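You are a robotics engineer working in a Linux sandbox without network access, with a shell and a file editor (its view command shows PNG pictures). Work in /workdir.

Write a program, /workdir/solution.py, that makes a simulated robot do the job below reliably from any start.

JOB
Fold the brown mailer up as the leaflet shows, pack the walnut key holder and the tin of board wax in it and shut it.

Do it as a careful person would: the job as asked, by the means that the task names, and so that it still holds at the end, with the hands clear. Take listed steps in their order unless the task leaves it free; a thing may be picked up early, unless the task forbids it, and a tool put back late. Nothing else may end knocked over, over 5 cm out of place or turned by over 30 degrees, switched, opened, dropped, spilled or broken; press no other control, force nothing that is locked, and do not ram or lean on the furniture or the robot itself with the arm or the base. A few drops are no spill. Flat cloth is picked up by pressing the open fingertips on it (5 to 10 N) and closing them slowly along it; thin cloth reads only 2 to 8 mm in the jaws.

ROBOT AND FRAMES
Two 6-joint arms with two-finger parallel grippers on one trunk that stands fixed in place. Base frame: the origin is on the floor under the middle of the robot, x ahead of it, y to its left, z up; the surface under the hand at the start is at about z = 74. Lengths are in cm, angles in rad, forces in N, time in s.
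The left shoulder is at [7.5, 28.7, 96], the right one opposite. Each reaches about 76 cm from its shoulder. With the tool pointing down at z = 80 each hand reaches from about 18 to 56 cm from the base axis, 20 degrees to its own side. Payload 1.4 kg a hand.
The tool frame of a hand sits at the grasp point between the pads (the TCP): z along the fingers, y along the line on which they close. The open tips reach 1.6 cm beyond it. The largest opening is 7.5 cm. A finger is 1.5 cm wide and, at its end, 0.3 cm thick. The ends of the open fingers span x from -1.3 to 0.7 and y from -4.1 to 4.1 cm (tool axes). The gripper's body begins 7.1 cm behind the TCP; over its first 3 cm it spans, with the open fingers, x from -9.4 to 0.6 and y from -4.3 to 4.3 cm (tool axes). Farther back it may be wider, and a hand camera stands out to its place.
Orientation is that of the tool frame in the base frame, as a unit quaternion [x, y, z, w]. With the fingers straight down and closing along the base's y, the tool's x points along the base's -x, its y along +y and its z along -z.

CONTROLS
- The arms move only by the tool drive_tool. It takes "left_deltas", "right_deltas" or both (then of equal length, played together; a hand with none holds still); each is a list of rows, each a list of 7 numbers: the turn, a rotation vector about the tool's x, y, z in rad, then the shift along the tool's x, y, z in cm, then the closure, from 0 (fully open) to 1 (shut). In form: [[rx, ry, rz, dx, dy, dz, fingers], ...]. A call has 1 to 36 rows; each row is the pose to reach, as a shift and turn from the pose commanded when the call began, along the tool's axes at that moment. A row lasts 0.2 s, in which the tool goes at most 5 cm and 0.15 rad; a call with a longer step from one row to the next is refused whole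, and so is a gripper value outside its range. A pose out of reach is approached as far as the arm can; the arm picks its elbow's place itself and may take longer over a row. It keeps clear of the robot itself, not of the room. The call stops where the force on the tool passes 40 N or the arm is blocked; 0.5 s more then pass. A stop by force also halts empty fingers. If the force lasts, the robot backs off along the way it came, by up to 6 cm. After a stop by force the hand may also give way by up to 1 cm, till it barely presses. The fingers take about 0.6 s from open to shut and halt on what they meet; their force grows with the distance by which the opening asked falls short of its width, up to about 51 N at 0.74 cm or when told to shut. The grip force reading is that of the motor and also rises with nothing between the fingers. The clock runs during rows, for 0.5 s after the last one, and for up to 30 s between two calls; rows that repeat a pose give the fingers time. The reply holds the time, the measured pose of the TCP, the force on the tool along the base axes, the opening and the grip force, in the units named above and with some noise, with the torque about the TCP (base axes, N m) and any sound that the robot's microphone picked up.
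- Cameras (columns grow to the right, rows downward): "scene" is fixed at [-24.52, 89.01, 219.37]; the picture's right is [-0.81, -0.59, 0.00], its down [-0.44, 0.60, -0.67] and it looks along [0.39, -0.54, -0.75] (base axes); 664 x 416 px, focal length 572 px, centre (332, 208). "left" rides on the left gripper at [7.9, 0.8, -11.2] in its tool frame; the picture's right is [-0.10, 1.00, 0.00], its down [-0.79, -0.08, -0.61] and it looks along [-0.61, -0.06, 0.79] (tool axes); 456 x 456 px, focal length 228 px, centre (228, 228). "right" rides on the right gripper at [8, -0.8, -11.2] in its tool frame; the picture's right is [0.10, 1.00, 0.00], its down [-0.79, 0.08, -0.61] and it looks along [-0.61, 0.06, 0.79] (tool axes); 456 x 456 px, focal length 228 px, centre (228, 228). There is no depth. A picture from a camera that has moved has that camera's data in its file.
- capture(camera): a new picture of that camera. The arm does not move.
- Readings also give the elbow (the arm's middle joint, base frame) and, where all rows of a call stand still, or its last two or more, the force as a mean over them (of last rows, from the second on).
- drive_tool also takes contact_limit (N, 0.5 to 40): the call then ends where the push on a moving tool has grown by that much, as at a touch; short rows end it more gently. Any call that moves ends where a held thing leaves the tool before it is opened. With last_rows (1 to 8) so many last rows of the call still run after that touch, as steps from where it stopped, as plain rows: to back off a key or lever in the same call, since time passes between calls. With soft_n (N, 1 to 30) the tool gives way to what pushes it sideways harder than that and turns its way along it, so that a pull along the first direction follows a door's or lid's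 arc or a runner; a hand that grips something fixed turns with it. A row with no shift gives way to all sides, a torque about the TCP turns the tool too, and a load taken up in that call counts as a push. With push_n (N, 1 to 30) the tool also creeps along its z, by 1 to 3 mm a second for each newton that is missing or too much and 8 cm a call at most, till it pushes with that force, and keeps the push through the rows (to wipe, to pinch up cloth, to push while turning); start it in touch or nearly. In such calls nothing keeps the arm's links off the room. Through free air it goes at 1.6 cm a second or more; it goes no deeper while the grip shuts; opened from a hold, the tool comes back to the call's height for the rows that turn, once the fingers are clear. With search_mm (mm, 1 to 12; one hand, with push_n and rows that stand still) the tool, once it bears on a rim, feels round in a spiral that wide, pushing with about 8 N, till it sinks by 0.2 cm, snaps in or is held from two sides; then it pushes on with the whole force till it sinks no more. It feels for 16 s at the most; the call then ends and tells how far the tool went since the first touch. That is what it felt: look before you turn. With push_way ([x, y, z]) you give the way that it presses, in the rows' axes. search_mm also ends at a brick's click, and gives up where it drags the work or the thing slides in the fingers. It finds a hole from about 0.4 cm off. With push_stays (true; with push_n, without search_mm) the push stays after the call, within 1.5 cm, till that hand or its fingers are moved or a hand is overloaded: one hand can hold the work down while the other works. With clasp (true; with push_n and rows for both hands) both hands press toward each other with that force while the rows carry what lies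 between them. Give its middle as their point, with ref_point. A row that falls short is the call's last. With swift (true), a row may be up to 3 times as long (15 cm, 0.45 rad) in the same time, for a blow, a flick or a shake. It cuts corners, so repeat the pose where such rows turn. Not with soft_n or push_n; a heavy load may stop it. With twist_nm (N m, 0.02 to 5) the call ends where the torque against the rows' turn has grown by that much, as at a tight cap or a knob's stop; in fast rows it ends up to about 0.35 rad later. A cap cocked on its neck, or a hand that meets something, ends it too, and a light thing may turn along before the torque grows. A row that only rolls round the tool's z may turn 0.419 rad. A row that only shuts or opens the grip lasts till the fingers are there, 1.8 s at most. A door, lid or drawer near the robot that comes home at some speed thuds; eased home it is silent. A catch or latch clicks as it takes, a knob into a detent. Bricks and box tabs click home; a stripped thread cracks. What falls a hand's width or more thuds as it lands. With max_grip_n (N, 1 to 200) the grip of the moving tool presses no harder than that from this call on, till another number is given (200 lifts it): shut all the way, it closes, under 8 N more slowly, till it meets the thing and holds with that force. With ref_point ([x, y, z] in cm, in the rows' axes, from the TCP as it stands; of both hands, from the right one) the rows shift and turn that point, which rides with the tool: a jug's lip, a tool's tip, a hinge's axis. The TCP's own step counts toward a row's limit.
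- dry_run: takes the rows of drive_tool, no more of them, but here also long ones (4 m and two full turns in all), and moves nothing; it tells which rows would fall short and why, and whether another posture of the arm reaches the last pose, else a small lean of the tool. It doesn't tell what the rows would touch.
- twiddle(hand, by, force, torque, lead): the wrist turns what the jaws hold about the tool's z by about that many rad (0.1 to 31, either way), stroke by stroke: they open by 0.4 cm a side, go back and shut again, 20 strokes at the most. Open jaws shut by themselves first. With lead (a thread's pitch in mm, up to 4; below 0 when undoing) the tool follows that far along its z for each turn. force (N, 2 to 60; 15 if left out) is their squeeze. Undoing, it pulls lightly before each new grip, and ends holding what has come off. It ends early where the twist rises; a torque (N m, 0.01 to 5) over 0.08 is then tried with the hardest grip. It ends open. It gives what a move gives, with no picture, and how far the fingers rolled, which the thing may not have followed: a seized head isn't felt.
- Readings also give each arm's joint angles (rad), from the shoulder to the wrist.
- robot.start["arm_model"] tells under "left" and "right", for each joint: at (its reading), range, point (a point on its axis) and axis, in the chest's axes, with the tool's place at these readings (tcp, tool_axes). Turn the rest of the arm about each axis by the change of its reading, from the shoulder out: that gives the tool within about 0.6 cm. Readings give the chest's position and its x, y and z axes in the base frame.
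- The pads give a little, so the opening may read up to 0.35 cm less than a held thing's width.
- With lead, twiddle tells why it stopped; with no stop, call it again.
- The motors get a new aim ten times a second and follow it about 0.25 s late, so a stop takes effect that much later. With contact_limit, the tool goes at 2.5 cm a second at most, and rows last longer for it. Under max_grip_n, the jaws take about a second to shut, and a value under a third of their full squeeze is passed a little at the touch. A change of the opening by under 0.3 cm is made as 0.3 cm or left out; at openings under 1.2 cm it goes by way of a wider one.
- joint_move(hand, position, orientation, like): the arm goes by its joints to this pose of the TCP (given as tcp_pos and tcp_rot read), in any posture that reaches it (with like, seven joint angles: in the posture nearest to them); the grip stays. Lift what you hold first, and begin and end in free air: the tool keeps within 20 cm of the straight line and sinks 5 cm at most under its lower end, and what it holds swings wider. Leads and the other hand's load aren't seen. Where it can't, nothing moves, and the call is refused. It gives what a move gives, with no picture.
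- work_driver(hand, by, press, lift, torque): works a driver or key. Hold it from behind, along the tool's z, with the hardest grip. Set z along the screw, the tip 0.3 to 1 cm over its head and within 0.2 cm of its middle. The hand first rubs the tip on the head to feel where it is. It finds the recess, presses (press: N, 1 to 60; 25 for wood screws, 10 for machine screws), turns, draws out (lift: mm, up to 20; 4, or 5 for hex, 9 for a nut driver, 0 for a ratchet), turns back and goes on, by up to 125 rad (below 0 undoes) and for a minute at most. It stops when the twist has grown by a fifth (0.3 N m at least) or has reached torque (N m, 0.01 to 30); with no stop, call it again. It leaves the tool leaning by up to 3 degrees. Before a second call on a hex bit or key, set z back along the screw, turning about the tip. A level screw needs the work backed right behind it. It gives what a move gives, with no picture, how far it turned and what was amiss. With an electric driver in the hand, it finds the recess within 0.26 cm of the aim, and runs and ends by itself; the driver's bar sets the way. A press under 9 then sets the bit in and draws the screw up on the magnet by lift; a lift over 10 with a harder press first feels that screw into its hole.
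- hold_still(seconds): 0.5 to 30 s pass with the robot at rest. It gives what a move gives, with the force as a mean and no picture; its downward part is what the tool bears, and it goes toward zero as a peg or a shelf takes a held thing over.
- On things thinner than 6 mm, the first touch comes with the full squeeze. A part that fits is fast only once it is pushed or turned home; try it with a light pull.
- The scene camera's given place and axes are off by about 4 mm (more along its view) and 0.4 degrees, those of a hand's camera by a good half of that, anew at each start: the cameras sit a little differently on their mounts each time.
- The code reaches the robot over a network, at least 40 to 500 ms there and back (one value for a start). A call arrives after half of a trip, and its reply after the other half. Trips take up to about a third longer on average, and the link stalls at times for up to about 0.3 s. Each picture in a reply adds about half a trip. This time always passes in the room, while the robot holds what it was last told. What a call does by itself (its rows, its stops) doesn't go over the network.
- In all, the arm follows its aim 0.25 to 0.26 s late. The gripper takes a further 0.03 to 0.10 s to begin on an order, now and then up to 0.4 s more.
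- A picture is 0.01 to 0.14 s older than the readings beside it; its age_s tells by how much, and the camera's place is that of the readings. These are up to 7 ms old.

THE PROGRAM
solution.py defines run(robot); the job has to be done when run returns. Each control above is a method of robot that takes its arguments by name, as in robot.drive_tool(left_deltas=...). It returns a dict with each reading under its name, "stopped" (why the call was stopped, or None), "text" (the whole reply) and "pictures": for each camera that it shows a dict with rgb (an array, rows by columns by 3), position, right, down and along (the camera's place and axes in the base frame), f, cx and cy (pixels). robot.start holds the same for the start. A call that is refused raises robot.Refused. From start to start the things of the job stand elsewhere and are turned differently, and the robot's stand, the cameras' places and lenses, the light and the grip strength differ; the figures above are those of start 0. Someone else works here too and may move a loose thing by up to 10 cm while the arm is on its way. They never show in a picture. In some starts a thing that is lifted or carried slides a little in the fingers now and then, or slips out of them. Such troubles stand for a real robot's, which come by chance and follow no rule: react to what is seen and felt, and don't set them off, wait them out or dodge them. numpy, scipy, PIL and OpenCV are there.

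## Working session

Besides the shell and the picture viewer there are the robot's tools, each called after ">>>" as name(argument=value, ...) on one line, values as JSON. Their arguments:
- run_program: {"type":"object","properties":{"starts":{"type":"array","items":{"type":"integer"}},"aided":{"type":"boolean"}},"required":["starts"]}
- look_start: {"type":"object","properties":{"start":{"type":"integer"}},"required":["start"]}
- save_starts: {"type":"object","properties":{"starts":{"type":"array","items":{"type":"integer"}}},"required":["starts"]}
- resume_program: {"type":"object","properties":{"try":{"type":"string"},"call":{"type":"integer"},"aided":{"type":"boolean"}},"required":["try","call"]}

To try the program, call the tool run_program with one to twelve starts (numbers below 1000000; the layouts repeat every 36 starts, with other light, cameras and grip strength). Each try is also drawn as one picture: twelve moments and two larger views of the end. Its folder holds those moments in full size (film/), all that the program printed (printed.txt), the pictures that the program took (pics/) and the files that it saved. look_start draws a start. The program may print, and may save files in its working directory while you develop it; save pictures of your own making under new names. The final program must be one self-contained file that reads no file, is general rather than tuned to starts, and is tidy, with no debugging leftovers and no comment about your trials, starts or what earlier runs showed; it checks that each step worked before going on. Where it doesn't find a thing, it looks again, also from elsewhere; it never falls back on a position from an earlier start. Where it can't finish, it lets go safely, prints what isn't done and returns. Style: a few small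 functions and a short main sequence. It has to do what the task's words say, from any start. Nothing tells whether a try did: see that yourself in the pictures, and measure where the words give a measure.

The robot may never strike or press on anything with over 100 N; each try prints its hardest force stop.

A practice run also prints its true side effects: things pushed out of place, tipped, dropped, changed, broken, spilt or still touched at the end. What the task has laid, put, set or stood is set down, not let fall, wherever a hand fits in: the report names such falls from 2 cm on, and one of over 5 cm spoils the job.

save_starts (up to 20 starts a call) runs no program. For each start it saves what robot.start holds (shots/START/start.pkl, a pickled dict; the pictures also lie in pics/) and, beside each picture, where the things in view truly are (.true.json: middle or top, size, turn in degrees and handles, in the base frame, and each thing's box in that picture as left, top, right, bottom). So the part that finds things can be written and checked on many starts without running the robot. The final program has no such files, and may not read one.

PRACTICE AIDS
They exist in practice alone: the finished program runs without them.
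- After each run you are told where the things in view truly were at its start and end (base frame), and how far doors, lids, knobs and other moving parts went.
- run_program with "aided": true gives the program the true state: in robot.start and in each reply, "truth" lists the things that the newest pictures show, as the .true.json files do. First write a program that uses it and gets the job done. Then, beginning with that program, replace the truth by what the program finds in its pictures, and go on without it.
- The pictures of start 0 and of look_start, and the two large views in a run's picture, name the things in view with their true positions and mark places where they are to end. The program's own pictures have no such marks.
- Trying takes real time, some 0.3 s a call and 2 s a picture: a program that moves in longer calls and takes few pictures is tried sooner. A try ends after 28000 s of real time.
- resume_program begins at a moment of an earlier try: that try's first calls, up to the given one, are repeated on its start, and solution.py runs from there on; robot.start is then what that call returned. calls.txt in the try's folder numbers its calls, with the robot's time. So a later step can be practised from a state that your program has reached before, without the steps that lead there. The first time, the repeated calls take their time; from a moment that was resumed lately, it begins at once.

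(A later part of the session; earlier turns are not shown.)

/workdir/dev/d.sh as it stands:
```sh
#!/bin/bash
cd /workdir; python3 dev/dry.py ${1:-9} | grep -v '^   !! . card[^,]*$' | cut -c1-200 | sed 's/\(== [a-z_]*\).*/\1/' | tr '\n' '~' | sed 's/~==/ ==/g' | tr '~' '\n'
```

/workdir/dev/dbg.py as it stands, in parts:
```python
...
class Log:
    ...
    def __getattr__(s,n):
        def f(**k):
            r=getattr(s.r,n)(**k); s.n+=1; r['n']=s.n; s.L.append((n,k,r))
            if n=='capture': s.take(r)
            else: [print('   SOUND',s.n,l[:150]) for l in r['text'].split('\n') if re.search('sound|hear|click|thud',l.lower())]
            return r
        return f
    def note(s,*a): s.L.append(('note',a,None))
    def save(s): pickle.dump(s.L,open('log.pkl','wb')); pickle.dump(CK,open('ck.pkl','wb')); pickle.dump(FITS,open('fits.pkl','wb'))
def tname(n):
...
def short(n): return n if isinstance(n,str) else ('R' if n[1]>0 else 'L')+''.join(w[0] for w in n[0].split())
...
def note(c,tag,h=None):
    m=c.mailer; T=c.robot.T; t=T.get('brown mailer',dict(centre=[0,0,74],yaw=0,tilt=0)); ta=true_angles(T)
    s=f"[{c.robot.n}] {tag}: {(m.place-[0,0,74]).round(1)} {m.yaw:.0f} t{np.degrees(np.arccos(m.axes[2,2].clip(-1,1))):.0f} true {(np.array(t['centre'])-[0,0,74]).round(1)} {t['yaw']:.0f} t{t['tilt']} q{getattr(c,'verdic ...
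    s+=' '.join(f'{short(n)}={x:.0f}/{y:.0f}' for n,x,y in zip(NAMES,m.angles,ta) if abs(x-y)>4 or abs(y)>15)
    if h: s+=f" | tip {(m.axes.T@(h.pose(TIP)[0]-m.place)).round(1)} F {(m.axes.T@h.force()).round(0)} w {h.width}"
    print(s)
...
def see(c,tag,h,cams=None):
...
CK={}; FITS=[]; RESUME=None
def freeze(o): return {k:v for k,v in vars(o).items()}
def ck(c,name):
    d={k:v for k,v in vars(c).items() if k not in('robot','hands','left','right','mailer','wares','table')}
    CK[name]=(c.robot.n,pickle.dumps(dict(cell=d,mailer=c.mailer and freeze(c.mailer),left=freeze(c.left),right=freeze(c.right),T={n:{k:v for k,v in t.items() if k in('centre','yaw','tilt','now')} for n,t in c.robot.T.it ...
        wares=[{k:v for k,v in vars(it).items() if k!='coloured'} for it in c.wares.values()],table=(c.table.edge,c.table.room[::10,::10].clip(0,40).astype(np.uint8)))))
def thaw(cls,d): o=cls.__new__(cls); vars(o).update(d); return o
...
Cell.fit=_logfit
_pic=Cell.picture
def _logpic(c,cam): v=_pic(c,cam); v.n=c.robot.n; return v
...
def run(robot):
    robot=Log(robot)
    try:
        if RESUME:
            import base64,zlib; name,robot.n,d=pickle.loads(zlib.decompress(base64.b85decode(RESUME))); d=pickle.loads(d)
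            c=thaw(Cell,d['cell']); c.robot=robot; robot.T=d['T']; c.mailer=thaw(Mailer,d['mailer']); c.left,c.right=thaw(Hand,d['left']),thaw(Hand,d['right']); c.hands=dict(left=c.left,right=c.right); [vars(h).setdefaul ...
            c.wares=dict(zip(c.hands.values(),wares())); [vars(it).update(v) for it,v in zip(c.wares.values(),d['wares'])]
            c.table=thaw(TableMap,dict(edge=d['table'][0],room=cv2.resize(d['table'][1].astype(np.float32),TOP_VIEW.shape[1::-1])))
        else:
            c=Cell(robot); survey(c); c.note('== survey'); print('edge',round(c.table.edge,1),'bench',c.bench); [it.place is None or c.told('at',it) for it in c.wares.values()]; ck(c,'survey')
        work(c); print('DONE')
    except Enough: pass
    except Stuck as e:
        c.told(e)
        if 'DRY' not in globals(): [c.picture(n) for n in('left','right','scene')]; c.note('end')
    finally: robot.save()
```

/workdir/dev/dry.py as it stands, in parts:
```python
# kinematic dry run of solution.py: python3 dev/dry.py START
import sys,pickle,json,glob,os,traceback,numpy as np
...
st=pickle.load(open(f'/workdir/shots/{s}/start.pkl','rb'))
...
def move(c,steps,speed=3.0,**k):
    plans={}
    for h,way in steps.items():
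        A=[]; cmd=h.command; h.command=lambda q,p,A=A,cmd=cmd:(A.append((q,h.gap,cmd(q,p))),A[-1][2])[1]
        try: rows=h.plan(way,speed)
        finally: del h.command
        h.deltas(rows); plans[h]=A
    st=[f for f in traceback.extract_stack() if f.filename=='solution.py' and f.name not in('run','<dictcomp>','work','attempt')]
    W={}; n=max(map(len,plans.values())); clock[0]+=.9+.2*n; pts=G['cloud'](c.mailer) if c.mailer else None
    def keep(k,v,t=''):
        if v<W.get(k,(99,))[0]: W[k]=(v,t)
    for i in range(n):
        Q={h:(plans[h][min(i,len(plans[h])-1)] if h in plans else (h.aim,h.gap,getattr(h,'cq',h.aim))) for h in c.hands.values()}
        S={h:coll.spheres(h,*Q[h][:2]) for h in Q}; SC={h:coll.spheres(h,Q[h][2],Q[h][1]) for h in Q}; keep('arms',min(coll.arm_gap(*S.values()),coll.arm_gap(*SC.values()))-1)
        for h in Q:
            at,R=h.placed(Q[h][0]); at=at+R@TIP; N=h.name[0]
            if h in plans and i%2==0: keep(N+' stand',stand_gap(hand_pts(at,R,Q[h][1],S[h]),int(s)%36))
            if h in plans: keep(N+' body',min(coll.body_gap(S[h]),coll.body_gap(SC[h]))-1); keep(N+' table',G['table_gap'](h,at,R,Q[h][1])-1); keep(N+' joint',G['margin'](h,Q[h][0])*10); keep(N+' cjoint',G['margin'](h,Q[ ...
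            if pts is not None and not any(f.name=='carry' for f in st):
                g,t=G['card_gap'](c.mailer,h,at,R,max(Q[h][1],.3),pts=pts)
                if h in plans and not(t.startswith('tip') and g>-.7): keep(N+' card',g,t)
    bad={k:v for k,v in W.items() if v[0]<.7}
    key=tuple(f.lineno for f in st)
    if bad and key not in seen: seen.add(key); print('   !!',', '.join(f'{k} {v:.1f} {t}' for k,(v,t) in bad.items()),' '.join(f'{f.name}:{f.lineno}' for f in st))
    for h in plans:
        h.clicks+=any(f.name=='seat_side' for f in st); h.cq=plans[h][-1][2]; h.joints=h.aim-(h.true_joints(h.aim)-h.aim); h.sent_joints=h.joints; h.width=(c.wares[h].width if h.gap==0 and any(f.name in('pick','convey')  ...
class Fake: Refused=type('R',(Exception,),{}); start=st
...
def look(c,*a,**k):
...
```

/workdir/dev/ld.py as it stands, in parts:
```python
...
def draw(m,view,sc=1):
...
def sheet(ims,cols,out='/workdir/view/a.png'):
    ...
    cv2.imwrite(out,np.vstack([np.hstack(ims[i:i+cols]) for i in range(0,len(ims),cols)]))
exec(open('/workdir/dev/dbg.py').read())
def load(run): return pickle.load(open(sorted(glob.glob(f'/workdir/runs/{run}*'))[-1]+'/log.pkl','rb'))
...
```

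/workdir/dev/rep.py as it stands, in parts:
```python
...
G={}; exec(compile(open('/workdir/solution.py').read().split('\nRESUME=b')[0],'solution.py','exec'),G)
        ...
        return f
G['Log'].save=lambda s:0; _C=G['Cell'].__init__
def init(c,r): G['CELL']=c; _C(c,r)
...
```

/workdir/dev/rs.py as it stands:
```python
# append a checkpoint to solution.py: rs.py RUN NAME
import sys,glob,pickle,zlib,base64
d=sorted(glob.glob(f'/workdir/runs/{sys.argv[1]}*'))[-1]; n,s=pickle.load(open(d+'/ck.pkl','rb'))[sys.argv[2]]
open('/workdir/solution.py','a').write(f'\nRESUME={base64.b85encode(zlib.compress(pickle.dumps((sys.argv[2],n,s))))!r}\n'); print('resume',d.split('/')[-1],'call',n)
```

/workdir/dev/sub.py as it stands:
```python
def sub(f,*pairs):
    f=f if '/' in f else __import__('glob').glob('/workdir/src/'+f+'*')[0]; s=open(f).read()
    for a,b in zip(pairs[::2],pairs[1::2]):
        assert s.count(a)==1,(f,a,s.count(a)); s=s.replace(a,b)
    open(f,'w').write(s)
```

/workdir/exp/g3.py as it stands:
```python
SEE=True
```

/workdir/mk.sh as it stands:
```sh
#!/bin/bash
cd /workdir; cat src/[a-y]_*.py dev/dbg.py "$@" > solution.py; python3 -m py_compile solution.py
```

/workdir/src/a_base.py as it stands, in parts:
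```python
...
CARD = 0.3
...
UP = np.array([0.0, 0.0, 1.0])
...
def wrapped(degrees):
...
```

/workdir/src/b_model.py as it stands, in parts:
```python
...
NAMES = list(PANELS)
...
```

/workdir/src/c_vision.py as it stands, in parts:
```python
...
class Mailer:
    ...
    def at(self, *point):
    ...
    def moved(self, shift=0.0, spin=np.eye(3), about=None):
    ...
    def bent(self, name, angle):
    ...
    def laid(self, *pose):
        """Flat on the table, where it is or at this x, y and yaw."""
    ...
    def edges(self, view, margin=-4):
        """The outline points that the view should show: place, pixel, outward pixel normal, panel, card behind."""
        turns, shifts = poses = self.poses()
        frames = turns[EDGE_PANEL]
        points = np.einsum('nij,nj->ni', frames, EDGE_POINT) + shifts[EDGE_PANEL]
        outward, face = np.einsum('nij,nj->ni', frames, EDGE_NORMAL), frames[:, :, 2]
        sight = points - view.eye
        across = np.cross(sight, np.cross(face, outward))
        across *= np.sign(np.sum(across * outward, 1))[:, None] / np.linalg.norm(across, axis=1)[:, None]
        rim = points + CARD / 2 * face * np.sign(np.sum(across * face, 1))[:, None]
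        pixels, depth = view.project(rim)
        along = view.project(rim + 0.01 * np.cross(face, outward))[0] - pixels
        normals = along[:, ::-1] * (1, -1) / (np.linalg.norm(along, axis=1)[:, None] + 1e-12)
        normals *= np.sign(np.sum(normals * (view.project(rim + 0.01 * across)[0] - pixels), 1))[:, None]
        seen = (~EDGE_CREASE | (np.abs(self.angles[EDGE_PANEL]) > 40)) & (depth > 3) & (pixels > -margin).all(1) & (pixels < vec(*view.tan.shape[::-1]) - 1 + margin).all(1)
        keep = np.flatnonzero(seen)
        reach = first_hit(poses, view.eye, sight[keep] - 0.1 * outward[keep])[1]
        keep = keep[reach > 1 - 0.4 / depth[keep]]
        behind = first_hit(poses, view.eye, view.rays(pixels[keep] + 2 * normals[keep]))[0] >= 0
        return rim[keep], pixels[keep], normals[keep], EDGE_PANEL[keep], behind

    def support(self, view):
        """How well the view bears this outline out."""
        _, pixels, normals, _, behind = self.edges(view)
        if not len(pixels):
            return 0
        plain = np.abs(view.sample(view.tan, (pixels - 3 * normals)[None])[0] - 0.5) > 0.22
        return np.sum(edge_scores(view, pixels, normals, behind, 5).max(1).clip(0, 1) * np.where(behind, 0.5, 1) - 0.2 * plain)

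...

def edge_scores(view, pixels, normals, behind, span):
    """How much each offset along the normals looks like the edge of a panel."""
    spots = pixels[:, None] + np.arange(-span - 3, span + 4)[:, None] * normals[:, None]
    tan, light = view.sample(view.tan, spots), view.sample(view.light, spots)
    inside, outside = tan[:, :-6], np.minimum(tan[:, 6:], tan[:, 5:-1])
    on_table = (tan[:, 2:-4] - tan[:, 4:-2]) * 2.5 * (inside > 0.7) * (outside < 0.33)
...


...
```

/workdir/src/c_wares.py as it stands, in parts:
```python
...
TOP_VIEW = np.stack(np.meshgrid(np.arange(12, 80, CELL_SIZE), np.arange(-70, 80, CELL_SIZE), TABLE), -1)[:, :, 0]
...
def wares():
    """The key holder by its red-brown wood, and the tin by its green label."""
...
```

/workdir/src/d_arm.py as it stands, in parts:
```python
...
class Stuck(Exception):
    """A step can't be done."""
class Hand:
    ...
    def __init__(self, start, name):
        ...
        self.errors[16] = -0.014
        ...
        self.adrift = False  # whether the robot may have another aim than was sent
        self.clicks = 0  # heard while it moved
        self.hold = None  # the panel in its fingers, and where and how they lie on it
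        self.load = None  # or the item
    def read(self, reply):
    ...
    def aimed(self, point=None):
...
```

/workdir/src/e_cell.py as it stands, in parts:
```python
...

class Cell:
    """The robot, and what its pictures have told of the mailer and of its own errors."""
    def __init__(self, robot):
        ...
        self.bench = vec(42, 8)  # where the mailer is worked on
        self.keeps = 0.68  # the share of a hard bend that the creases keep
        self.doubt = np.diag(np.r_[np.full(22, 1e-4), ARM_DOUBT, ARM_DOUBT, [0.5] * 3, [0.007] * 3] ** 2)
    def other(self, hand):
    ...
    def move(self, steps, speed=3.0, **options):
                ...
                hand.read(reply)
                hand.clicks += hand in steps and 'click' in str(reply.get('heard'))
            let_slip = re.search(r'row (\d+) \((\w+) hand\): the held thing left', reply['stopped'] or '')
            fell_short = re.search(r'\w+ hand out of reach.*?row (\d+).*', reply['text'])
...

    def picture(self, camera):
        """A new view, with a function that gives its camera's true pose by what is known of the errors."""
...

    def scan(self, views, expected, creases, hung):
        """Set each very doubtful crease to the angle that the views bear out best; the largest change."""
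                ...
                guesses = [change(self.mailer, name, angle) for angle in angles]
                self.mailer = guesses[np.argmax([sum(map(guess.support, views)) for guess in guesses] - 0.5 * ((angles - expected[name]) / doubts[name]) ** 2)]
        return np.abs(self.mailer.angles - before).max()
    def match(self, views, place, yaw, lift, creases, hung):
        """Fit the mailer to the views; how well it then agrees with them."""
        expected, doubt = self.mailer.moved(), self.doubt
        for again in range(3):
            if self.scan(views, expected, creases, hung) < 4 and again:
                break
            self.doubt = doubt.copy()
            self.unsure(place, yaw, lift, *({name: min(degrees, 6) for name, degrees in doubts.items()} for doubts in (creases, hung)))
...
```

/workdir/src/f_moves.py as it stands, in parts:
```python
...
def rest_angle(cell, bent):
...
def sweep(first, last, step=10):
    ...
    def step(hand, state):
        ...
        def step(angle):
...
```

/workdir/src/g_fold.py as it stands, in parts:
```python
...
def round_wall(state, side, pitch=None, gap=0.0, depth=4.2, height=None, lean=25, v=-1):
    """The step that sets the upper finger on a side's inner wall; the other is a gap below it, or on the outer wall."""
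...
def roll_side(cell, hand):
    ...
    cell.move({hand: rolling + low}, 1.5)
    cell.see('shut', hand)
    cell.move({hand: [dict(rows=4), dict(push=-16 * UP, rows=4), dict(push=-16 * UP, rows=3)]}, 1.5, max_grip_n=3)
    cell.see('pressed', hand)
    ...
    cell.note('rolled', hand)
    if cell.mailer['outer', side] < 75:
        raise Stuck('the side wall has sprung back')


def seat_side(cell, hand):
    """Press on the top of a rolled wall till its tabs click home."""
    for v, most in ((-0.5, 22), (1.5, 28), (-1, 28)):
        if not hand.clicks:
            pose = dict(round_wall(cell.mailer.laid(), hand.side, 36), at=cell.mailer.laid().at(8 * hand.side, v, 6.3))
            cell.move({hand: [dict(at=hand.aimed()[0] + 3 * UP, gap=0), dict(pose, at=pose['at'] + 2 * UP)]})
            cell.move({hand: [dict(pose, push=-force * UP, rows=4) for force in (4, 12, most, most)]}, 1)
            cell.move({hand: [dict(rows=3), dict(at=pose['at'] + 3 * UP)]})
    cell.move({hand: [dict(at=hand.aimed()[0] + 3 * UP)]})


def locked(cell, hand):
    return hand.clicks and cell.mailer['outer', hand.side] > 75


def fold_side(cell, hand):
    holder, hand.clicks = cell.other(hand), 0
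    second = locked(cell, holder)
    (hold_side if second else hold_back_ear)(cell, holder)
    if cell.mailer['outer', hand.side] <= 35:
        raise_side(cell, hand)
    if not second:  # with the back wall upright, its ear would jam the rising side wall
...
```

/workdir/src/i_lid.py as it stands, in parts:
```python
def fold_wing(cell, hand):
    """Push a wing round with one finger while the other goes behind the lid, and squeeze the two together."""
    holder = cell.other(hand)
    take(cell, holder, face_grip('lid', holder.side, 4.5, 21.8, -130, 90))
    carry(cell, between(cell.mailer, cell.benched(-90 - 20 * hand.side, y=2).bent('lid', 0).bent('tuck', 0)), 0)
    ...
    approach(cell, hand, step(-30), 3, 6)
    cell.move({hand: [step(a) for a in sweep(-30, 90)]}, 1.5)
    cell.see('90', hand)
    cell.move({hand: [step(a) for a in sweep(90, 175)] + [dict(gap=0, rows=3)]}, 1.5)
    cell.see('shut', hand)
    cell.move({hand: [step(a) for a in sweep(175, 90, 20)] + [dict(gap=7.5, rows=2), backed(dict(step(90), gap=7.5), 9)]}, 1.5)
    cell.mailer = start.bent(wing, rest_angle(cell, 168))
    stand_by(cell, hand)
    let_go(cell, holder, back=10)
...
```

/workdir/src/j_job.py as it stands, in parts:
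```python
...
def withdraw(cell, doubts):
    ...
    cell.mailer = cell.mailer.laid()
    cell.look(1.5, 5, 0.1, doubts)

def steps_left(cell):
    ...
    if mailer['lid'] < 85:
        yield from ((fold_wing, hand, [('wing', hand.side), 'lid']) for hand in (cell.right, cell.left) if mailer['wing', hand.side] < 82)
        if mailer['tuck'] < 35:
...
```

```bash
cd /workdir && python3 - <<'E'
exec(open('dev/sub.py').read())
sub('dev/dbg.py',"pickle.dump(FITS,open('fits.pkl','wb'))","pickle.dump(FITS,open('fits.pkl','wb')); pickle.dump(LOOKS,open('looks.pkl','wb'))",
"_pic=Cell.picture","""LOOKS=[]; _look=Cell.look
def _loglook(c,*a,**k):
    import sys; ck(c,'_'); LOOKS.append((*CK.pop('_'),a,k,sys._getframe(1).f_code.co_name,sys._getframe(2).f_code.co_name)); return _look(c,*a,**k)
Cell.look=_loglook
def revive(d,robot):
    d=pickle.loads(d); c=thaw(Cell,d['cell']); c.robot=robot; robot.T=d['T']; c.mailer=thaw(Mailer,d['mailer']); c.left,c.right=thaw(Hand,d['left']),thaw(Hand,d['right']); c.hands=dict(left=c.left,right=c.right)
    c.wares=dict(zip(c.hands.values(),wares())); [vars(it).update(v) for it,v in zip(c.wares.values(),d['wares'])]
    c.table=d['table'] and thaw(TableMap,dict(edge=d['table'][0],room=cv2.resize(d['table'][1].astype(np.float32),TOP_VIEW.shape[1::-1])))
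    [vars(h).setdefault(k,0) for h in c.hands.values() for k in("adrift","clicks")]; vars(c).setdefault('fast',[]); return c
_pic=Cell.picture""","table=(c.table.edge,c.table.room[::10,::10].clip(0,40).astype(np.uint8))","table=c.table and (c.table.edge,c.table.room[::10,::10].clip(0,40).astype(np.uint8))")
s=open('dev/dbg.py').read(); a=s.index("; d=pickle.loads(d)\n            c=thaw"); b=s.index("        else:\n            c=Cell(robot)")
s=s[:a]+"; c=revive(d,robot)\n"+s[b:]
s=s.replace("for n,x,y in zip(NAMES,m.angles,ta) if abs(x-y)>4 or abs(y)>15)","for n,x,y in zip(NAMES,m.angles,ta) if abs(x-y)>6 or abs(y)>15 and abs(y-90)>4 and n[0] not in('top','inner'))")
open('dev/dbg.py','w').write(s)
s=open('dev/rep.py').read().replace(".split('\\nRESUME=b')[0]","").replace("G['Log'].save=lambda s:0;","D=sorted(glob.glob(f'/workdir/runs/{sys.argv[1]}*'))[-1]; G['Log'].save=lambda s:'save' in sys.argv and pickle.dump(G['LOOKS'],open(D+'/looks.pkl','wb'));")
open('dev/rep.py','w').write(s)
E
./mk.sh exp/g3.py; python3 dev/rs.py 069_start4 turn_ears_in_r; python3 dev/rep.py 072 1000 save | tail -2 | cut -c1-150
cat > dev/bench.py <<'E'
# re-run logged looks through the present src: bench.py RUN... [v]
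exec(open('/workdir/dev/ld.py').read()); from multiprocessing import Pool
for a in sys.argv[1:]:
    if '=' in a: exec(a)
class NoPic(Exception): pass
class Fake:
    def __init__(s,P,n): s.P,s.n,s.fresh=P,n,{}
    def capture(s,camera):
        if s.P.get(s.n+1,(0,))[0]!=camera: raise NoPic
        s.n+=1; r=s.P[s.n][1]; s.fresh.update({t['name']:t for t in r.get('truth',[])}); return r
def one(i):
    n,d,a,k,f1,f2=LK[i]; r=Fake(P,n); c=revive(d,r); res=''; t=time.process_time()
    try: (PREP(c,a,k,f1) if 'PREP' in globals() else _look(c,*a,**k))
    except NoPic: res='scene?'
    except Stuck as e: res=str(e)[-12:]
    F=r.fresh; E={short(N):(c.mailer[N],F[tname(N)]['now']) for N in NAMES[1:] if tname(N) in F and N[0] not in('top','inner')}; T=F.get('brown mailer')
    return n,f1+'<'+f2,res,c.verdict.astype(int),E,(c.mailer.place-T['centre'] if T else np.zeros(3)),(wrapped(c.mailer.yaw-T['yaw']) if T else 0),time.process_time()-t
for run_ in [a for a in sys.argv[1:] if a[0].isdigit()]:
    D=sorted(glob.glob(f'/workdir/runs/{run_}*'))[-1]; LK=pickle.load(open(D+'/looks.pkl','rb')); P={r['n']:(k['camera'],r) for n,k,r in load(run_)[1:] if n=='capture'}
    with Pool(2) as p: R=p.map(one,range(len(LK)))
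    e=np.array([abs(x-y) for r in R for x,y in r[4].values()]); dp=np.array([r[5] for r in R]); dp-=np.median(dp,0)
    print(D[-11:],len(R),'looks; angle err mean %.1f, >6: %d, >12: %d of %d; place rms %.2f max %.2f; yaw rms %.1f; share %.2f; odd %d; cpu %.1f'%(e.mean(),(e>6).sum(),(e>12).sum(),len(e),np.sqrt((dp**2).sum(1).mean()),np.abs(dp).max(),np.sqrt(np.mean([r[6]**2 for r in R])),np.mean([r[3][0]/(r[3].sum()+8) for r in R]),sum(bool(r[2]) for r in R),np.mean([r[7] for r in R])))
    if 'v' in sys.argv:
        for r,q in zip(R,dp):
            bad=' '.join(f'{k}={x:.0f}/{y:.0f}' for k,(x,y) in r[4].items() if abs(x-y)>6)
            if bad or r[2] or np.abs(q).max()>.5 or abs(r[6])>2.5: print('  ',r[0],r[1],r[2],r[3],bad,q.round(1) if np.abs(q).max()>.5 else '',round(r[6]) if abs(r[6])>2.5 else '')
E
OMP_NUM_THREADS=1 python3 dev/bench.py 072
```

```text
resume 069_start4 call 207
[289] == fold_side_r: [40.1  6.1  0.1] -89 t0 true [40.4  6.2  0.1] -89 t0 q[403  90] Rt=90/82 Lbe=81/90 Lt=91/77 Li=94/103 Lw=-2/20
   seen key holder [35.1 48. ] 180 [([35.0, 48.3, 74.9], 1.0)]
/072_start4 14 looks; angle err mean 3.4, >6: 16, >12: 9 of 129; place rms 0.13 max 0.18; yaw rms 0.6; share 0.84; odd 0; cpu 0.5Traceback (most recent call last):
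  File "/workdir/dev/rep.py", line 17, in <module>
    try: G['run'](R())
         ~~~~~~~~^^^^^
  File "solution.py", line 1689, in run
    work(c); print('DONE')
    ~~~~^^^
  File "solution.py", line 1604, in work
    attempt(cell, *step)
    ~~~~~~~^^^^^^^^^^^^^
  File "solution.py", line 1679, in attempt
    _attempt(c,step,hand,creases); c.note('== '+name)
    ~~~~~~~~^^^^^^^^^^^^^^^^^^^^^
  File "solution.py", line 1587, in attempt
    step(cell, hand)
    ~~~~^^^^^^^^^^^^
  File "solution.py", line 1404, in pack
    cell.look()
    ~~~~~~~~~^^
  File "solution.py", line 1664, in _loglook
    import sys; ck(c,'_'); LOOKS.append((*CK.pop('_'),a,k,sys._getframe(1).f_code.co_name,sys._getframe(2).f_code.co_name)); return _look(c,*a,**k)
                ~~^^^^^^^
  File "solution.py", line 1654, in ck
    CK[name]=(c.robot.n,pickle.dumps(dict(cell=d,mailer=c.mailer and freeze(c.mailer),left=freeze(c.left),right=freeze(c.right),T={n:{k:v for k,v in t.items() if k in('centre','yaw','tilt','now')} for n,t in c.robot.T.items()},
                        ~~~~~~~~~~~~^^^^^^^^^^^^^^^^^^^^^^^^^^^^^^^^^^^^^^^^^^^^^^^^^^^^^^^^^^^^^^^^^^^^^^^^^^^^^^^^^^^^^^^^^^^^^^^^^^^^^^^^^^^^^^^^^^^^^^^^^^^^^^^^^^^^^^^^^^^^^^^^^^^^^^^^^^^^^^^^^^^^^^^^^^^^^^^^^^^^^^^^^^^^^^^
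        wares=[{k:v for k,v in vars(it).items() if k!='coloured'} for it in c.wares.values()],table=c.table and (c.table.edge,c.table.room[::10,::10].clip(0,40).astype(np.uint8)))))
        ^^^^^^^^^^^^^^^^^^^^^^^^^^^^^^^^^^^^^^^^^^^^^^^^^^^^^^^^^^^^^^^^^^^^^^^^^^^^^^^^^^^^^^^^^^^^^^^^^^^^^^^^^^^^^^^^^^^^^^^^^^^^^^^^^^^^^^^^^^^^^^^^^^^^^^^^^^^^^^^^^^^^^^^^^^^^
_pickle.PicklingError: Can't pickle <class 'Item'>: attribute lookup Item on builtins failed
```

```bash
cd /workdir && python3 - <<'E'
exec(open('dev/sub.py').read())
sub('dev/dbg.py',"def freeze(o): return {k:v for k,v in vars(o).items()}","def freeze(o): return {k:None if k=='load' else v for k,v in vars(o).items()}")
E
./mk.sh exp/g3.py; python3 dev/rs.py 069_start4 turn_ears_in_r; python3 dev/rep.py 072 1000 save 2>&1 | tail -1 | cut -c1-150; export OMP_NUM_THREADS=1; python3 dev/bench.py 072
./mk.sh exp/g1.py; python3 dev/rs.py 066_start4 park_l;  python3 dev/rep.py 068 174 save 2>&1 | tail -1 | cut -c1-150;  python3 dev/bench.py 068 v
```

```text
resume 069_start4 call 207
[430] end: [39.5  2.1  0.1] -110 t1 true [39.9  2.2  0.1] -110 t0 q[364 127] Rw=81/103 Lbe=81/90 Lt=89/77 Li=96/102 Lw=-2/20
/072_start4 36 looks; angle err mean 4.8, >6: 55, >12: 43 of 313; place rms 0.12 max 0.21; yaw rms 0.9; share 0.82; odd 0; cpu 0.4
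resume 066_start4 call 31
end of log at 29 cpu 0.7
/068_start4 4 looks; angle err mean 0.0, >6: 0, >12: 0 of 33; place rms 0.20 max 0.37; yaw rms 0.3; share 0.92; odd 0; cpu 0.1
```

```bash
cd /workdir && python3 - <<'E'
exec(open('dev/sub.py').read())
sub('c_v','reach > 1 - 0.4 / depth[keep]','reach > 1 - 0.25 / depth[keep]','''    def support(self, view):
        """How well the view bears this outline out."""''','''    def support(self, view, span):
        """How well the view bears this outline out, to within the span in pixels."""''','edge_scores(view, pixels, normals, behind, 5)','edge_scores(view, pixels, normals, behind, span)')
sub('e_','''    def scan(self, views, expected, creases, hung):''','''    def scan(self, views, span, expected, creases, hung):''',
'[sum(map(guess.support, views)) for guess in guesses] - 0.5 *','[sum(guess.support(view, span) for view in views) for guess in guesses] - PEN *',
'''        expected, doubt = self.mailer.moved(), self.doubt
        for again in range(3):
            if self.scan(views, expected, creases, hung) < 4 and again:
''','''        expected, doubt = self.mailer.moved(), self.doubt
        creases = {name: degrees for name, degrees in creases.items() if name not in self.fast}
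        for again in range(3):
            if self.scan(views, SPAN if again else 5, expected, creases, hung) < 4 and again:
''','''        self.keeps = 0.68''','''        self.fast = []  # the creases that the locked side walls hold square
        self.keeps = 0.68''','''    def picture(self''','''    def fasten(self, *creases):
        for name in creases:
            self.mailer, index = self.mailer.bent(name, 90), 5 + NAMES.index(name)
            self.doubt[index] = self.doubt[:, index] = 1e-8 * (np.arange(len(self.doubt)) == index)
        self.fast += creases

    def picture(self''',"class Cell:","SPAN, PEN = 2, 0.5\nclass Cell:")
s=open('dev/bench.py').read().replace("class NoPic","""def PREP(c,a,k,f1):
    for h in c.hands.values():
        if FAST and h.clicks and ('outer',h.side) not in c.fast and f1!='roll_side': c.fasten(*[(n,h.side) for n in('outer','top','inner','front ear','back ear')])
    if ALL and f1=='withdraw': a=(*a[:3],{**dict.fromkeys([n for n in NAMES[1:] if n[0] not in('top','inner')],ALL),**{n:max(d,ALL) for n,d in a[3].items()}})
    _look(c,*a,**k)
class NoPic""").replace("for a in sys.argv[1:]:\n    if '='","FAST=ALL=0\nfor a in sys.argv[1:]:\n    if '='")
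open('dev/bench.py','w').write(s)
E
export OMP_NUM_THREADS=1; for o in "SPAN=5" "SPAN=2" "SPAN=1 FAST=1" "SPAN=2 FAST=1" "FAST=1 ALL=7" "FAST=1 ALL=10 PEN=1.5" "FAST=1 ALL=10 PEN=1.5 SPAN=1"; do echo -n "$o: "; python3 dev/bench.py 072 $o; done
```

```text
SPAN=5: /072_start4 36 looks; angle err mean 4.8, >6: 57, >12: 43 of 313; place rms 0.12 max 0.21; yaw rms 0.9; share 0.80; odd 3; cpu 0.4
SPAN=2: /072_start4 36 looks; angle err mean 4.7, >6: 60, >12: 41 of 313; place rms 0.12 max 0.21; yaw rms 0.9; share 0.81; odd 1; cpu 0.3
SPAN=1 FAST=1: /072_start4 36 looks; angle err mean 3.9, >6: 53, >12: 39 of 313; place rms 0.12 max 0.20; yaw rms 0.9; share 0.86; odd 0; cpu 0.3
SPAN=2 FAST=1: /072_start4 36 looks; angle err mean 4.0, >6: 52, >12: 41 of 313; place rms 0.12 max 0.20; yaw rms 0.9; share 0.86; odd 0; cpu 0.3
FAST=1 ALL=7: /072_start4 36 looks; angle err mean 3.5, >6: 47, >12: 32 of 313; place rms 0.12 max 0.21; yaw rms 0.9; share 0.88; odd 0; cpu 0.6
FAST=1 ALL=10 PEN=1.5: /072_start4 36 looks; angle err mean 3.5, >6: 47, >12: 32 of 313; place rms 0.12 max 0.21; yaw rms 0.9; share 0.88; odd 0; cpu 0.8
FAST=1 ALL=10 PEN=1.5 SPAN=1: /072_start4 36 looks; angle err mean 3.4, >6: 45, >12: 31 of 313; place rms 0.12 max 0.21; yaw rms 0.9; share 0.88; odd 0; cpu 0.8
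```

```bash
cd /workdir && export OMP_NUM_THREADS=1; python3 dev/bench.py 072 FAST=1 ALL=10 PEN=1.5 v | grep withdraw; cat > /tmp/a.py <<'E'
exec(open('/workdir/dev/bench.py').read().split('for run_ in')[0])
D=sorted(glob.glob('/workdir/runs/072*'))[-1]; LK=pickle.load(open(D+'/looks.pkl','rb')); P={r['n']:(k['camera'],r) for n,k,r in load('072')[1:] if n=='capture'}
n,d,a,k,f1,f2=[l for l in LK if l[0]==379][0]; r=Fake(P,n); c=revive(d,r); FAST=1; ALL=10
V=[]; _p=Cell.picture; Cell.picture=lambda c,cam:(V.append(_p(c,cam)),V[-1])[1]
print(c.mailer['wing',1]); PREP(c,a,k,f1)
for nm in (('wing',1),('wing',-1),'lid'):
  print(nm,c.mailer[nm])
  for v in V: print([round(c.mailer.bent(nm,a).support(v,2)-c.mailer.support(v,2)) for a in (range(75,116,4) if nm==('wing',1) else range(-10,31,4))])
m=c.mailer.bent(('wing',1),103); ims=[]
for v in V:
    t=copy.copy(v); t.rgb=np.repeat((v.tan*200).clip(0,255)[...,None],3,2); ims+=[draw(m,v,3)[350:800,450:1100],draw(m,t,3)[350:800,450:1100]]
sheet(ims,2)
E
python3 /tmp/a.py
```

```text
   333 withdraw<attempt  [443  11] tuck=-9/0  
   356 withdraw<attempt  [413   4] tuck=-7/1  
   379 withdraw<attempt  [327  21] tuck=-6/1 Rw=89/103  
   402 withdraw<attempt  [339  21] tuck=-7/1 Rw=91/103  
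   425 withdraw<attempt  [401   3] tuck=-6/1  
86.39661154600373
('wing', 1) 89.42839186070921
[-15, -13, -11, -4, 1, 1, 0, -2, -2, -3, -14]
[-2, -1, 1, 0, -2, -2, -4, -6, -9, -9, -11]
('wing', -1) 18.363201607812847
[-30, -29, -28, -26, -24, -20, -15, 0, -3, -2, -14]
[-28, -28, -22, -21, -21, -17, -3, 0, 0, -1, 0]
lid -3.2430906374578106
[-38, -19, -7, -22, -41, -52, -58, -71, -87, -94, -101]
[-48, -21, -1, -34, -45, -59, -76, -76, -84, -89, -95]
```

View /workdir/view/a.png

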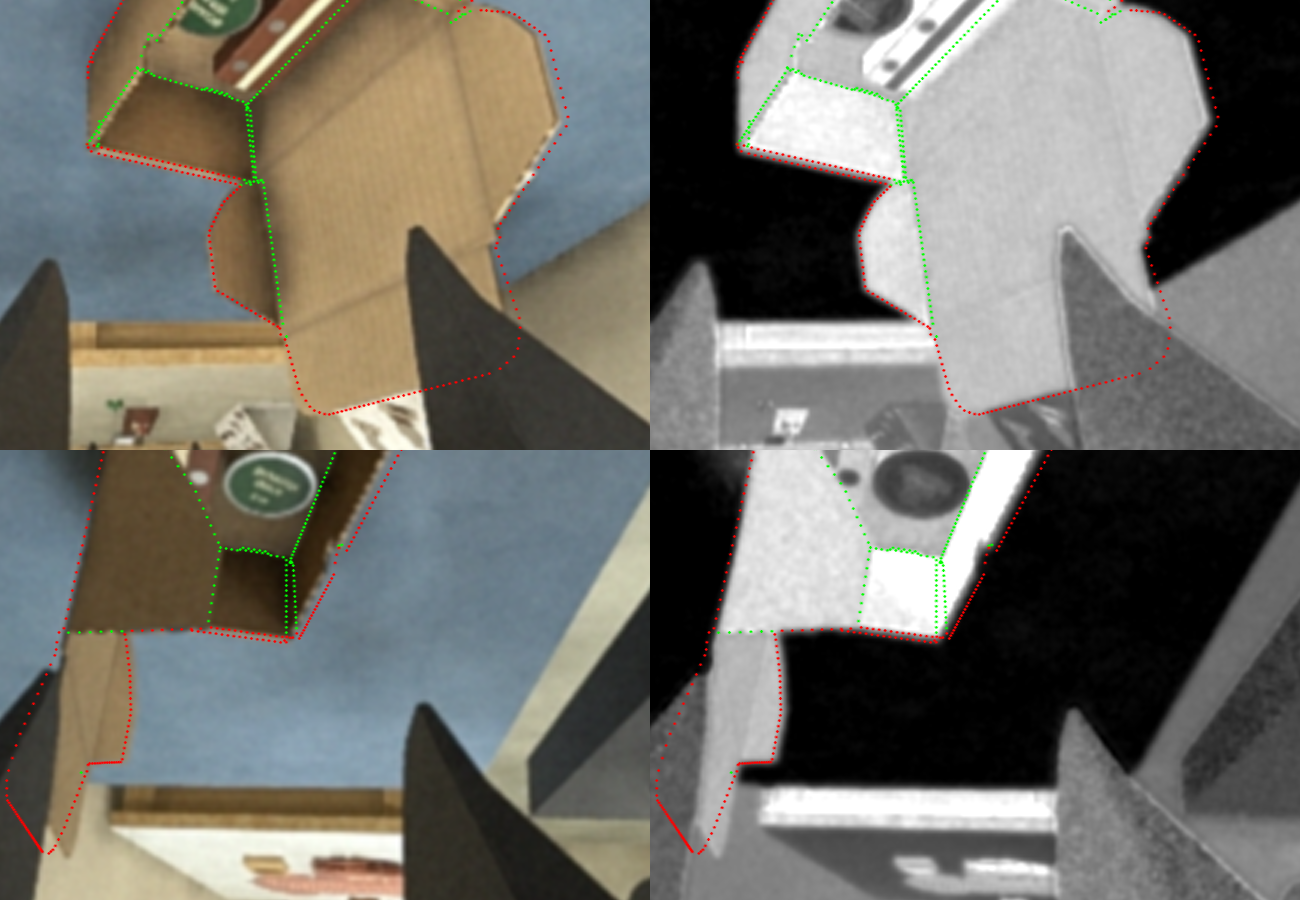

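```bash
cd /workdir && python3 - <<'E'
exec(open('dev/sub.py').read())
sub('e_',"SPAN, PEN = 2, 0.5\nclass Cell:","class Cell:","- PEN *","- 1.5 *","SPAN if again else 5","2 if again else 5",
"                hand.clicks += hand in steps and 'click' in str(reply.get('heard'))\n","            self.clicked |= 'click' in str(reply.get('heard'))\n",
"        self.fast = []","        self.clicked = False\n        self.fast = []")
sub('d_',"        self.clicks = 0  # heard while it moved\n","")
s=open('src/g_fold.py').read()
a,b=s.index('def seat_side'),s.index('def fold_side')
s=s[:a]+'''def seat_side(cell, hand):
    """Press on the top of a rolled wall till its tabs have clicked home."""
    for v, most in ((-0.5, 22), (1.5, 28), (-1, 28)):
        pose = dict(round_wall(cell.mailer.laid(), hand.side, 36), at=cell.mailer.laid().at(8 * hand.side, v, 6.3))
        cell.move({hand: [dict(at=hand.aimed()[0] + 3 * UP, gap=0), dict(pose, at=pose['at'] + 2 * UP)]})
        cell.move({hand: [dict(pose, push=-force * UP, rows=4) for force in (4, 12, most, most)]}, 1)
        cell.move({hand: [dict(rows=3), dict(at=pose['at'] + 6 * UP)]})
        if cell.clicked:
            return cell.fasten(*[(name, hand.side) for name in ('outer', 'top', 'inner', 'front ear', 'back ear')])
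    raise Stuck('the tabs do not click home')


def locked(cell, hand):
    return ('outer', hand.side) in cell.fast


'''+s[b:]
s=s.replace("    holder, hand.clicks = cell.other(hand), 0\n","    holder = cell.other(hand)\n").replace("    if cell.mailer['outer', hand.side] <= 35:\n","    if cell.mailer['outer', hand.side] <= 35:\n")
s=s.replace('''    if cell.mailer['outer', side] < 75:
        raise Stuck('the side wall has sprung back')
''','''    if cell.mailer['outer', side] < 75:
        cell.clicked = False
        raise Stuck('the side wall has sprung back')
''').replace("""        if cell.clicked:
            return cell""","""        if cell.clicked:
            cell.clicked = False
            return cell""")
open('src/g_fold.py','w').write(s)
sub('i_','''    cell.see('shut', hand)
''','''    caught = 1.5 * CARD < hand.width < 4 * CARD
''','''    cell.mailer = start.bent(wing, rest_angle(cell, 168))
''','''    if not caught:
        raise Stuck(f'the {hand.name} hand missed the wing')
    cell.mailer = start.bent(wing, rest_angle(cell, 178))
''',"    cell.see('90', hand)\n","","    cell.move({hand: [step(a) for a in sweep(-30, 90)]}, 1.5)\n    cell.move({hand: [step(a) for a in sweep(90, 175)] +","    cell.move({hand: [step(a) for a in sweep(-30, 175)] +")
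sub('j_',"mailer['wing', hand.side] < 82","mailer['wing', hand.side] < 70","    cell.look(1.5, 5, 0.1, doubts)","    cell.look(1.5, 5, 0.1, {'back': 3, 'lid': 3, ('wing', 1): 9, ('wing', -1): 9, **doubts})")
sub('dev/dry.py',"h.clicks+=any(f.name=='seat_side' for f in st);","c.clicked|=any(f.name=='seat_side' for f in st);","h.width=(c.wares[h].width if","h.width=(.7 if st[-1].name=='fold_wing' else c.wares[h].width if")
sub('dev/dbg.py',"""[vars(h).setdefault(k,0) for h in c.hands.values() for k in("adrift","clicks")]; vars(c).setdefault('fast',[]); return c""","""[vars(h).setdefault(k,0) for h in c.hands.values() for k in("adrift",)]; vars(c).setdefault('fast',[]); vars(c).setdefault('clicked',False)
    [c.fasten(*[(n,h.side) for n in('outer','top','inner','front ear','back ear')]) for h in c.hands.values() if vars(h).pop('clicks',0)]; return c""")
s=open('dev/bench.py').read(); a,b=s.index('def PREP'),s.index('class NoPic'); open('dev/bench.py','w').write(s[:a]+s[b:])
E
./mk.sh exp/g1.py; dev/d.sh 4 | tail -3; python3 dev/rs.py 072_start4 pack_r
```

```text
   !! l table 0.5 , l card 0.7 fing:Li fold_side:1303 raise_side:1241 == fold_side_l == fold_side_r == pack_l == pack_r == fold_wing_r == fold_wing_l == fold_tuck_l == shut_lid_l
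DONE
dry time 596 s, 164 pictures
resume 072_start4 call 335
```

>>> resume_program(try="072_start4", call=335, aided=true)

```text
start 4: the program ran to its end; ended at 882 s after 109 calls; force stops 0; side effects: none; picture: runs/073_start4/film.png
truly, at the start (base frame, cm): brown mailer middle [39.7, 12.4, 74.1], turned -84.0 degrees; walnut key holder middle [53.1, 37.9, 74.9], turned -33.0 degrees; brown mailer inside top [40.1, 12.4, 74.3], turned -84.0 degrees; tin of board wax middle [27.1, -22.9, 74.9], turned -139.0 degrees; brown mailer right front ear middle [32.2, -0.6, 74.1], turned to -0.0 degrees (shut 90.0, open 0.0); brown mailer right wall top middle [41.5, -4.0, 74.1], turned to 0.0 degrees (shut 90.0, open 0.0); brown mailer right outer wall middle [41.1, -0.5, 74.1], turned to -0.0 degrees (shut 90.0, open 0.0); brown mailer right inner wall middle [41.9, -7.4, 74.1], turned to 0.0 degrees (shut 90.0, open 0.0); brown mailer front wall middle [30.7, 11.4, 74.1], turned to 0.0 degrees (shut 90.0, open 0.0); brown mailer right back ear middle [49.9, 1.3, 74.1], turned to 0.0 degrees (shut 90.0, open 0.0); brown mailer left inner wall middle [37.4, 32.2, 74.1], turned to 0.0 degrees (shut 90.0, open 0.0); brown mailer left front ear middle [29.5, 23.4, 74.1], turned to -0.0 degrees (shut 90.0, open 0.0); brown mailer back wall middle [48.7, 13.4, 74.1], turned to -0.0 degrees (shut 90.0, open 0.0); brown mailer left wall top middle [37.8, 28.8, 74.1], turned to 0.0 degrees (shut 90.0, open 0.0); brown mailer left outer wall middle [38.2, 25.3, 74.1], turned to -0.0 degrees (shut 90.0, open 0.0); brown mailer right lid wing middle [58.8, 3.4, 74.1], turned to 0.0 degrees (shut 90.0, open 0.0)
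truly, at the end (base frame, cm): brown mailer middle [47.9, 12.2, 74.1], turned -126.0 degrees; brown mailer right wall top middle [42.3, 4.5, 80.5], turned to 82.0 degrees (shut 90.0, open 0.0); brown mailer right lid wing middle [42.9, 5.4, 78.8], turned to 95.8 degrees (shut 90.0, open 0.0); brown mailer right outer wall middle [42.1, 4.2, 77.3], turned to 89.6 degrees (shut 90.0, open 0.0); brown mailer left wall top middle [53.5, 19.9, 80.5], turned to 77.2 degrees (shut 90.0, open 0.0); brown mailer tuck flap middle [43.5, 15.5, 79.0], turned to 94.4 degrees (shut 90.0, open 0.0); brown mailer left lid wing middle [52.8, 19.1, 78.8], turned to 95.7 degrees (shut 90.0, open 0.0); brown mailer front wall middle [43.1, 15.7, 77.3], turned to 89.3 degrees (shut 90.0, open 0.0); brown mailer lid middle [48.1, 12.1, 81.1], turned to 84.0 degrees (shut 90.0, open 0.0); brown mailer left inner wall middle [53.3, 19.6, 77.5], turned to 102.0 degrees (shut 90.0, open 0.0); brown mailer left outer wall middle [53.7, 20.2, 77.3], turned to 89.7 degrees (shut 90.0, open 0.0); brown mailer back wall middle [52.7, 8.7, 77.3], turned to 89.1 degrees (shut 90.0, open 0.0); mailer leaflet middle [64.3, -38.4, 87.3], turned -84.0 degrees
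truly, parts that move: brown mailer right front ear turns from 90 (shut) to 0 (open) degrees: -0 at the start, -0 to 90 on the way, 89.5 at the end; brown mailer right wall top turns from 90 (shut) to 0 (open) degrees: 0 at the start, 0 to 82 on the way, 82 at the end; brown mailer right outer wall turns from 90 (shut) to 0 (open) degrees: -0 at the start, -0 to 90.4 on the way, 89.6 at the end; brown mailer right inner wall turns from 90 (shut) to 0 (open) degrees: 0 at the start, 0 to 108.7 on the way, 97.3 at the end; brown mailer front wall turns from 90 (shut) to 0 (open) degrees: 0 at the start, 0 to 90.4 on the way, 89.3 at the end; brown mailer right back ear turns from 90 (shut) to 0 (open) degrees: 0 at the start, 0 to 95.8 on the way, 89.5 at the end; brown mailer left inner wall turns from 90 (shut) to 0 (open) degrees: 0 at the start, 0 to 109.5 on the way, 102 at the end; brown mailer left front ear turns from 90 (shut) to 0 (open) degrees: -0 at the start, -0 to 90 on the way, 89.5 at the end
[347] clamped: [40.7  2.2  0.1] -110 t0 true [41.1  2.5  0.1] -109 t0 q[263  42] Rt=90/82 Ri=90/98 Lt=90/77 Li=90/102 Lw=-2/20 | tip [-4.4  6.1 15.6] F [ 2.  0. -6.] w 0.21
[356] == fold_wing_r: [40.4  2.7  0.2] -110 t1 true [40.8  2.8  0.1] -110 t0 q[404   4] Rt=90/82 Ri=90/98 Rw=95/96 Lt=90/77 Li=90/102 Lw=21/20
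[368] clamped: [39.8  1.9  0.2] -71 t0 true [40.2  2.1  0.1] -70 t0 q[247   4] Rt=90/82 Ri=90/98 Rw=95/96 Lt=90/77 Li=90/102 Lw=21/20 | tip [ 4.3  5.7 15.9] F [-0. -0. -5.] w 0.22
[377] == fold_wing_l: [39.7  1.7  0.2] -70 t1 true [40.1  1.8  0.1] -70 t0 q[361  17] Rt=90/82 Ri=90/98 Rw=92/96 Lt=90/77 Li=90/102 Lw=96/96
[410] == fold_tuck_l: [41.   8.5  0.1] -104 t1 true [41.3  8.6  0.1] -104 t0 q[412   0] tuck=43/51 Rt=90/82 Ri=90/98 Rw=87/96 Lt=90/77 Li=90/102 Lw=93/96
[414] lowered: [41.   8.6  0.1] -104 t0 true [41.4  8.6  0.1] -104 t0 q[247   8] lid=45/45 tuck=60/61 Rt=90/82 Ri=90/98 Rw=87/96 Lt=90/77 Li=90/102 Lw=93/96 | tip [-0.9 -1.8 13.6] F [ 1.  0. -3.] w 7.5
[419] pinched: [41.7  8.7  0.1] -110 t0 true [42.3  8.7  0.1] -110 t0 q[197   0] lid=56/56 tuck=94/97 Rt=90/82 Ri=90/97 Rw=87/96 Lt=90/77 Li=90/102 Lw=93/96 | tip [-0.8 -3.5 11. ] F [ 2.  8. -7.] w 3.57
[424] held: [42.4  8.7  0.1] -115 t0 true [42.9  8.9  0.1] -115 t0 q[289   1] lid=77/74 tuck=100/101 Rt=90/82 Ri=90/97 Rw=87/96 Lt=90/77 Li=90/102 Lw=93/96 | tip [-0.4 -5.   7.8] F [ 0. -2. -0.] w 4.77
[431] == shut_lid_l: [42.6  8.7  0.1] -116 t0 true [42.9  8.8  0.1] -115 t0 q[424   1] lid=84/84 tuck=79/94 Rt=90/82 Ri=90/97 Rw=66/96 Lt=90/77 Li=90/102 Lw=74/96
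[437] TROUBLE the left hand missed the lid ['fold_wing:1426', 'take:896', 'shut:874']
[444] == fold_wing_r: [47.5 12.1  0.1] -126 t0 true [47.9 12.2  0.1] -126 t0 q[405   0] lid=87/84 tuck=85/94 Rt=90/82 Ri=90/97 Rw=68/96 Lt=90/77 Li=90/102 Lw=74/96
DONE
```

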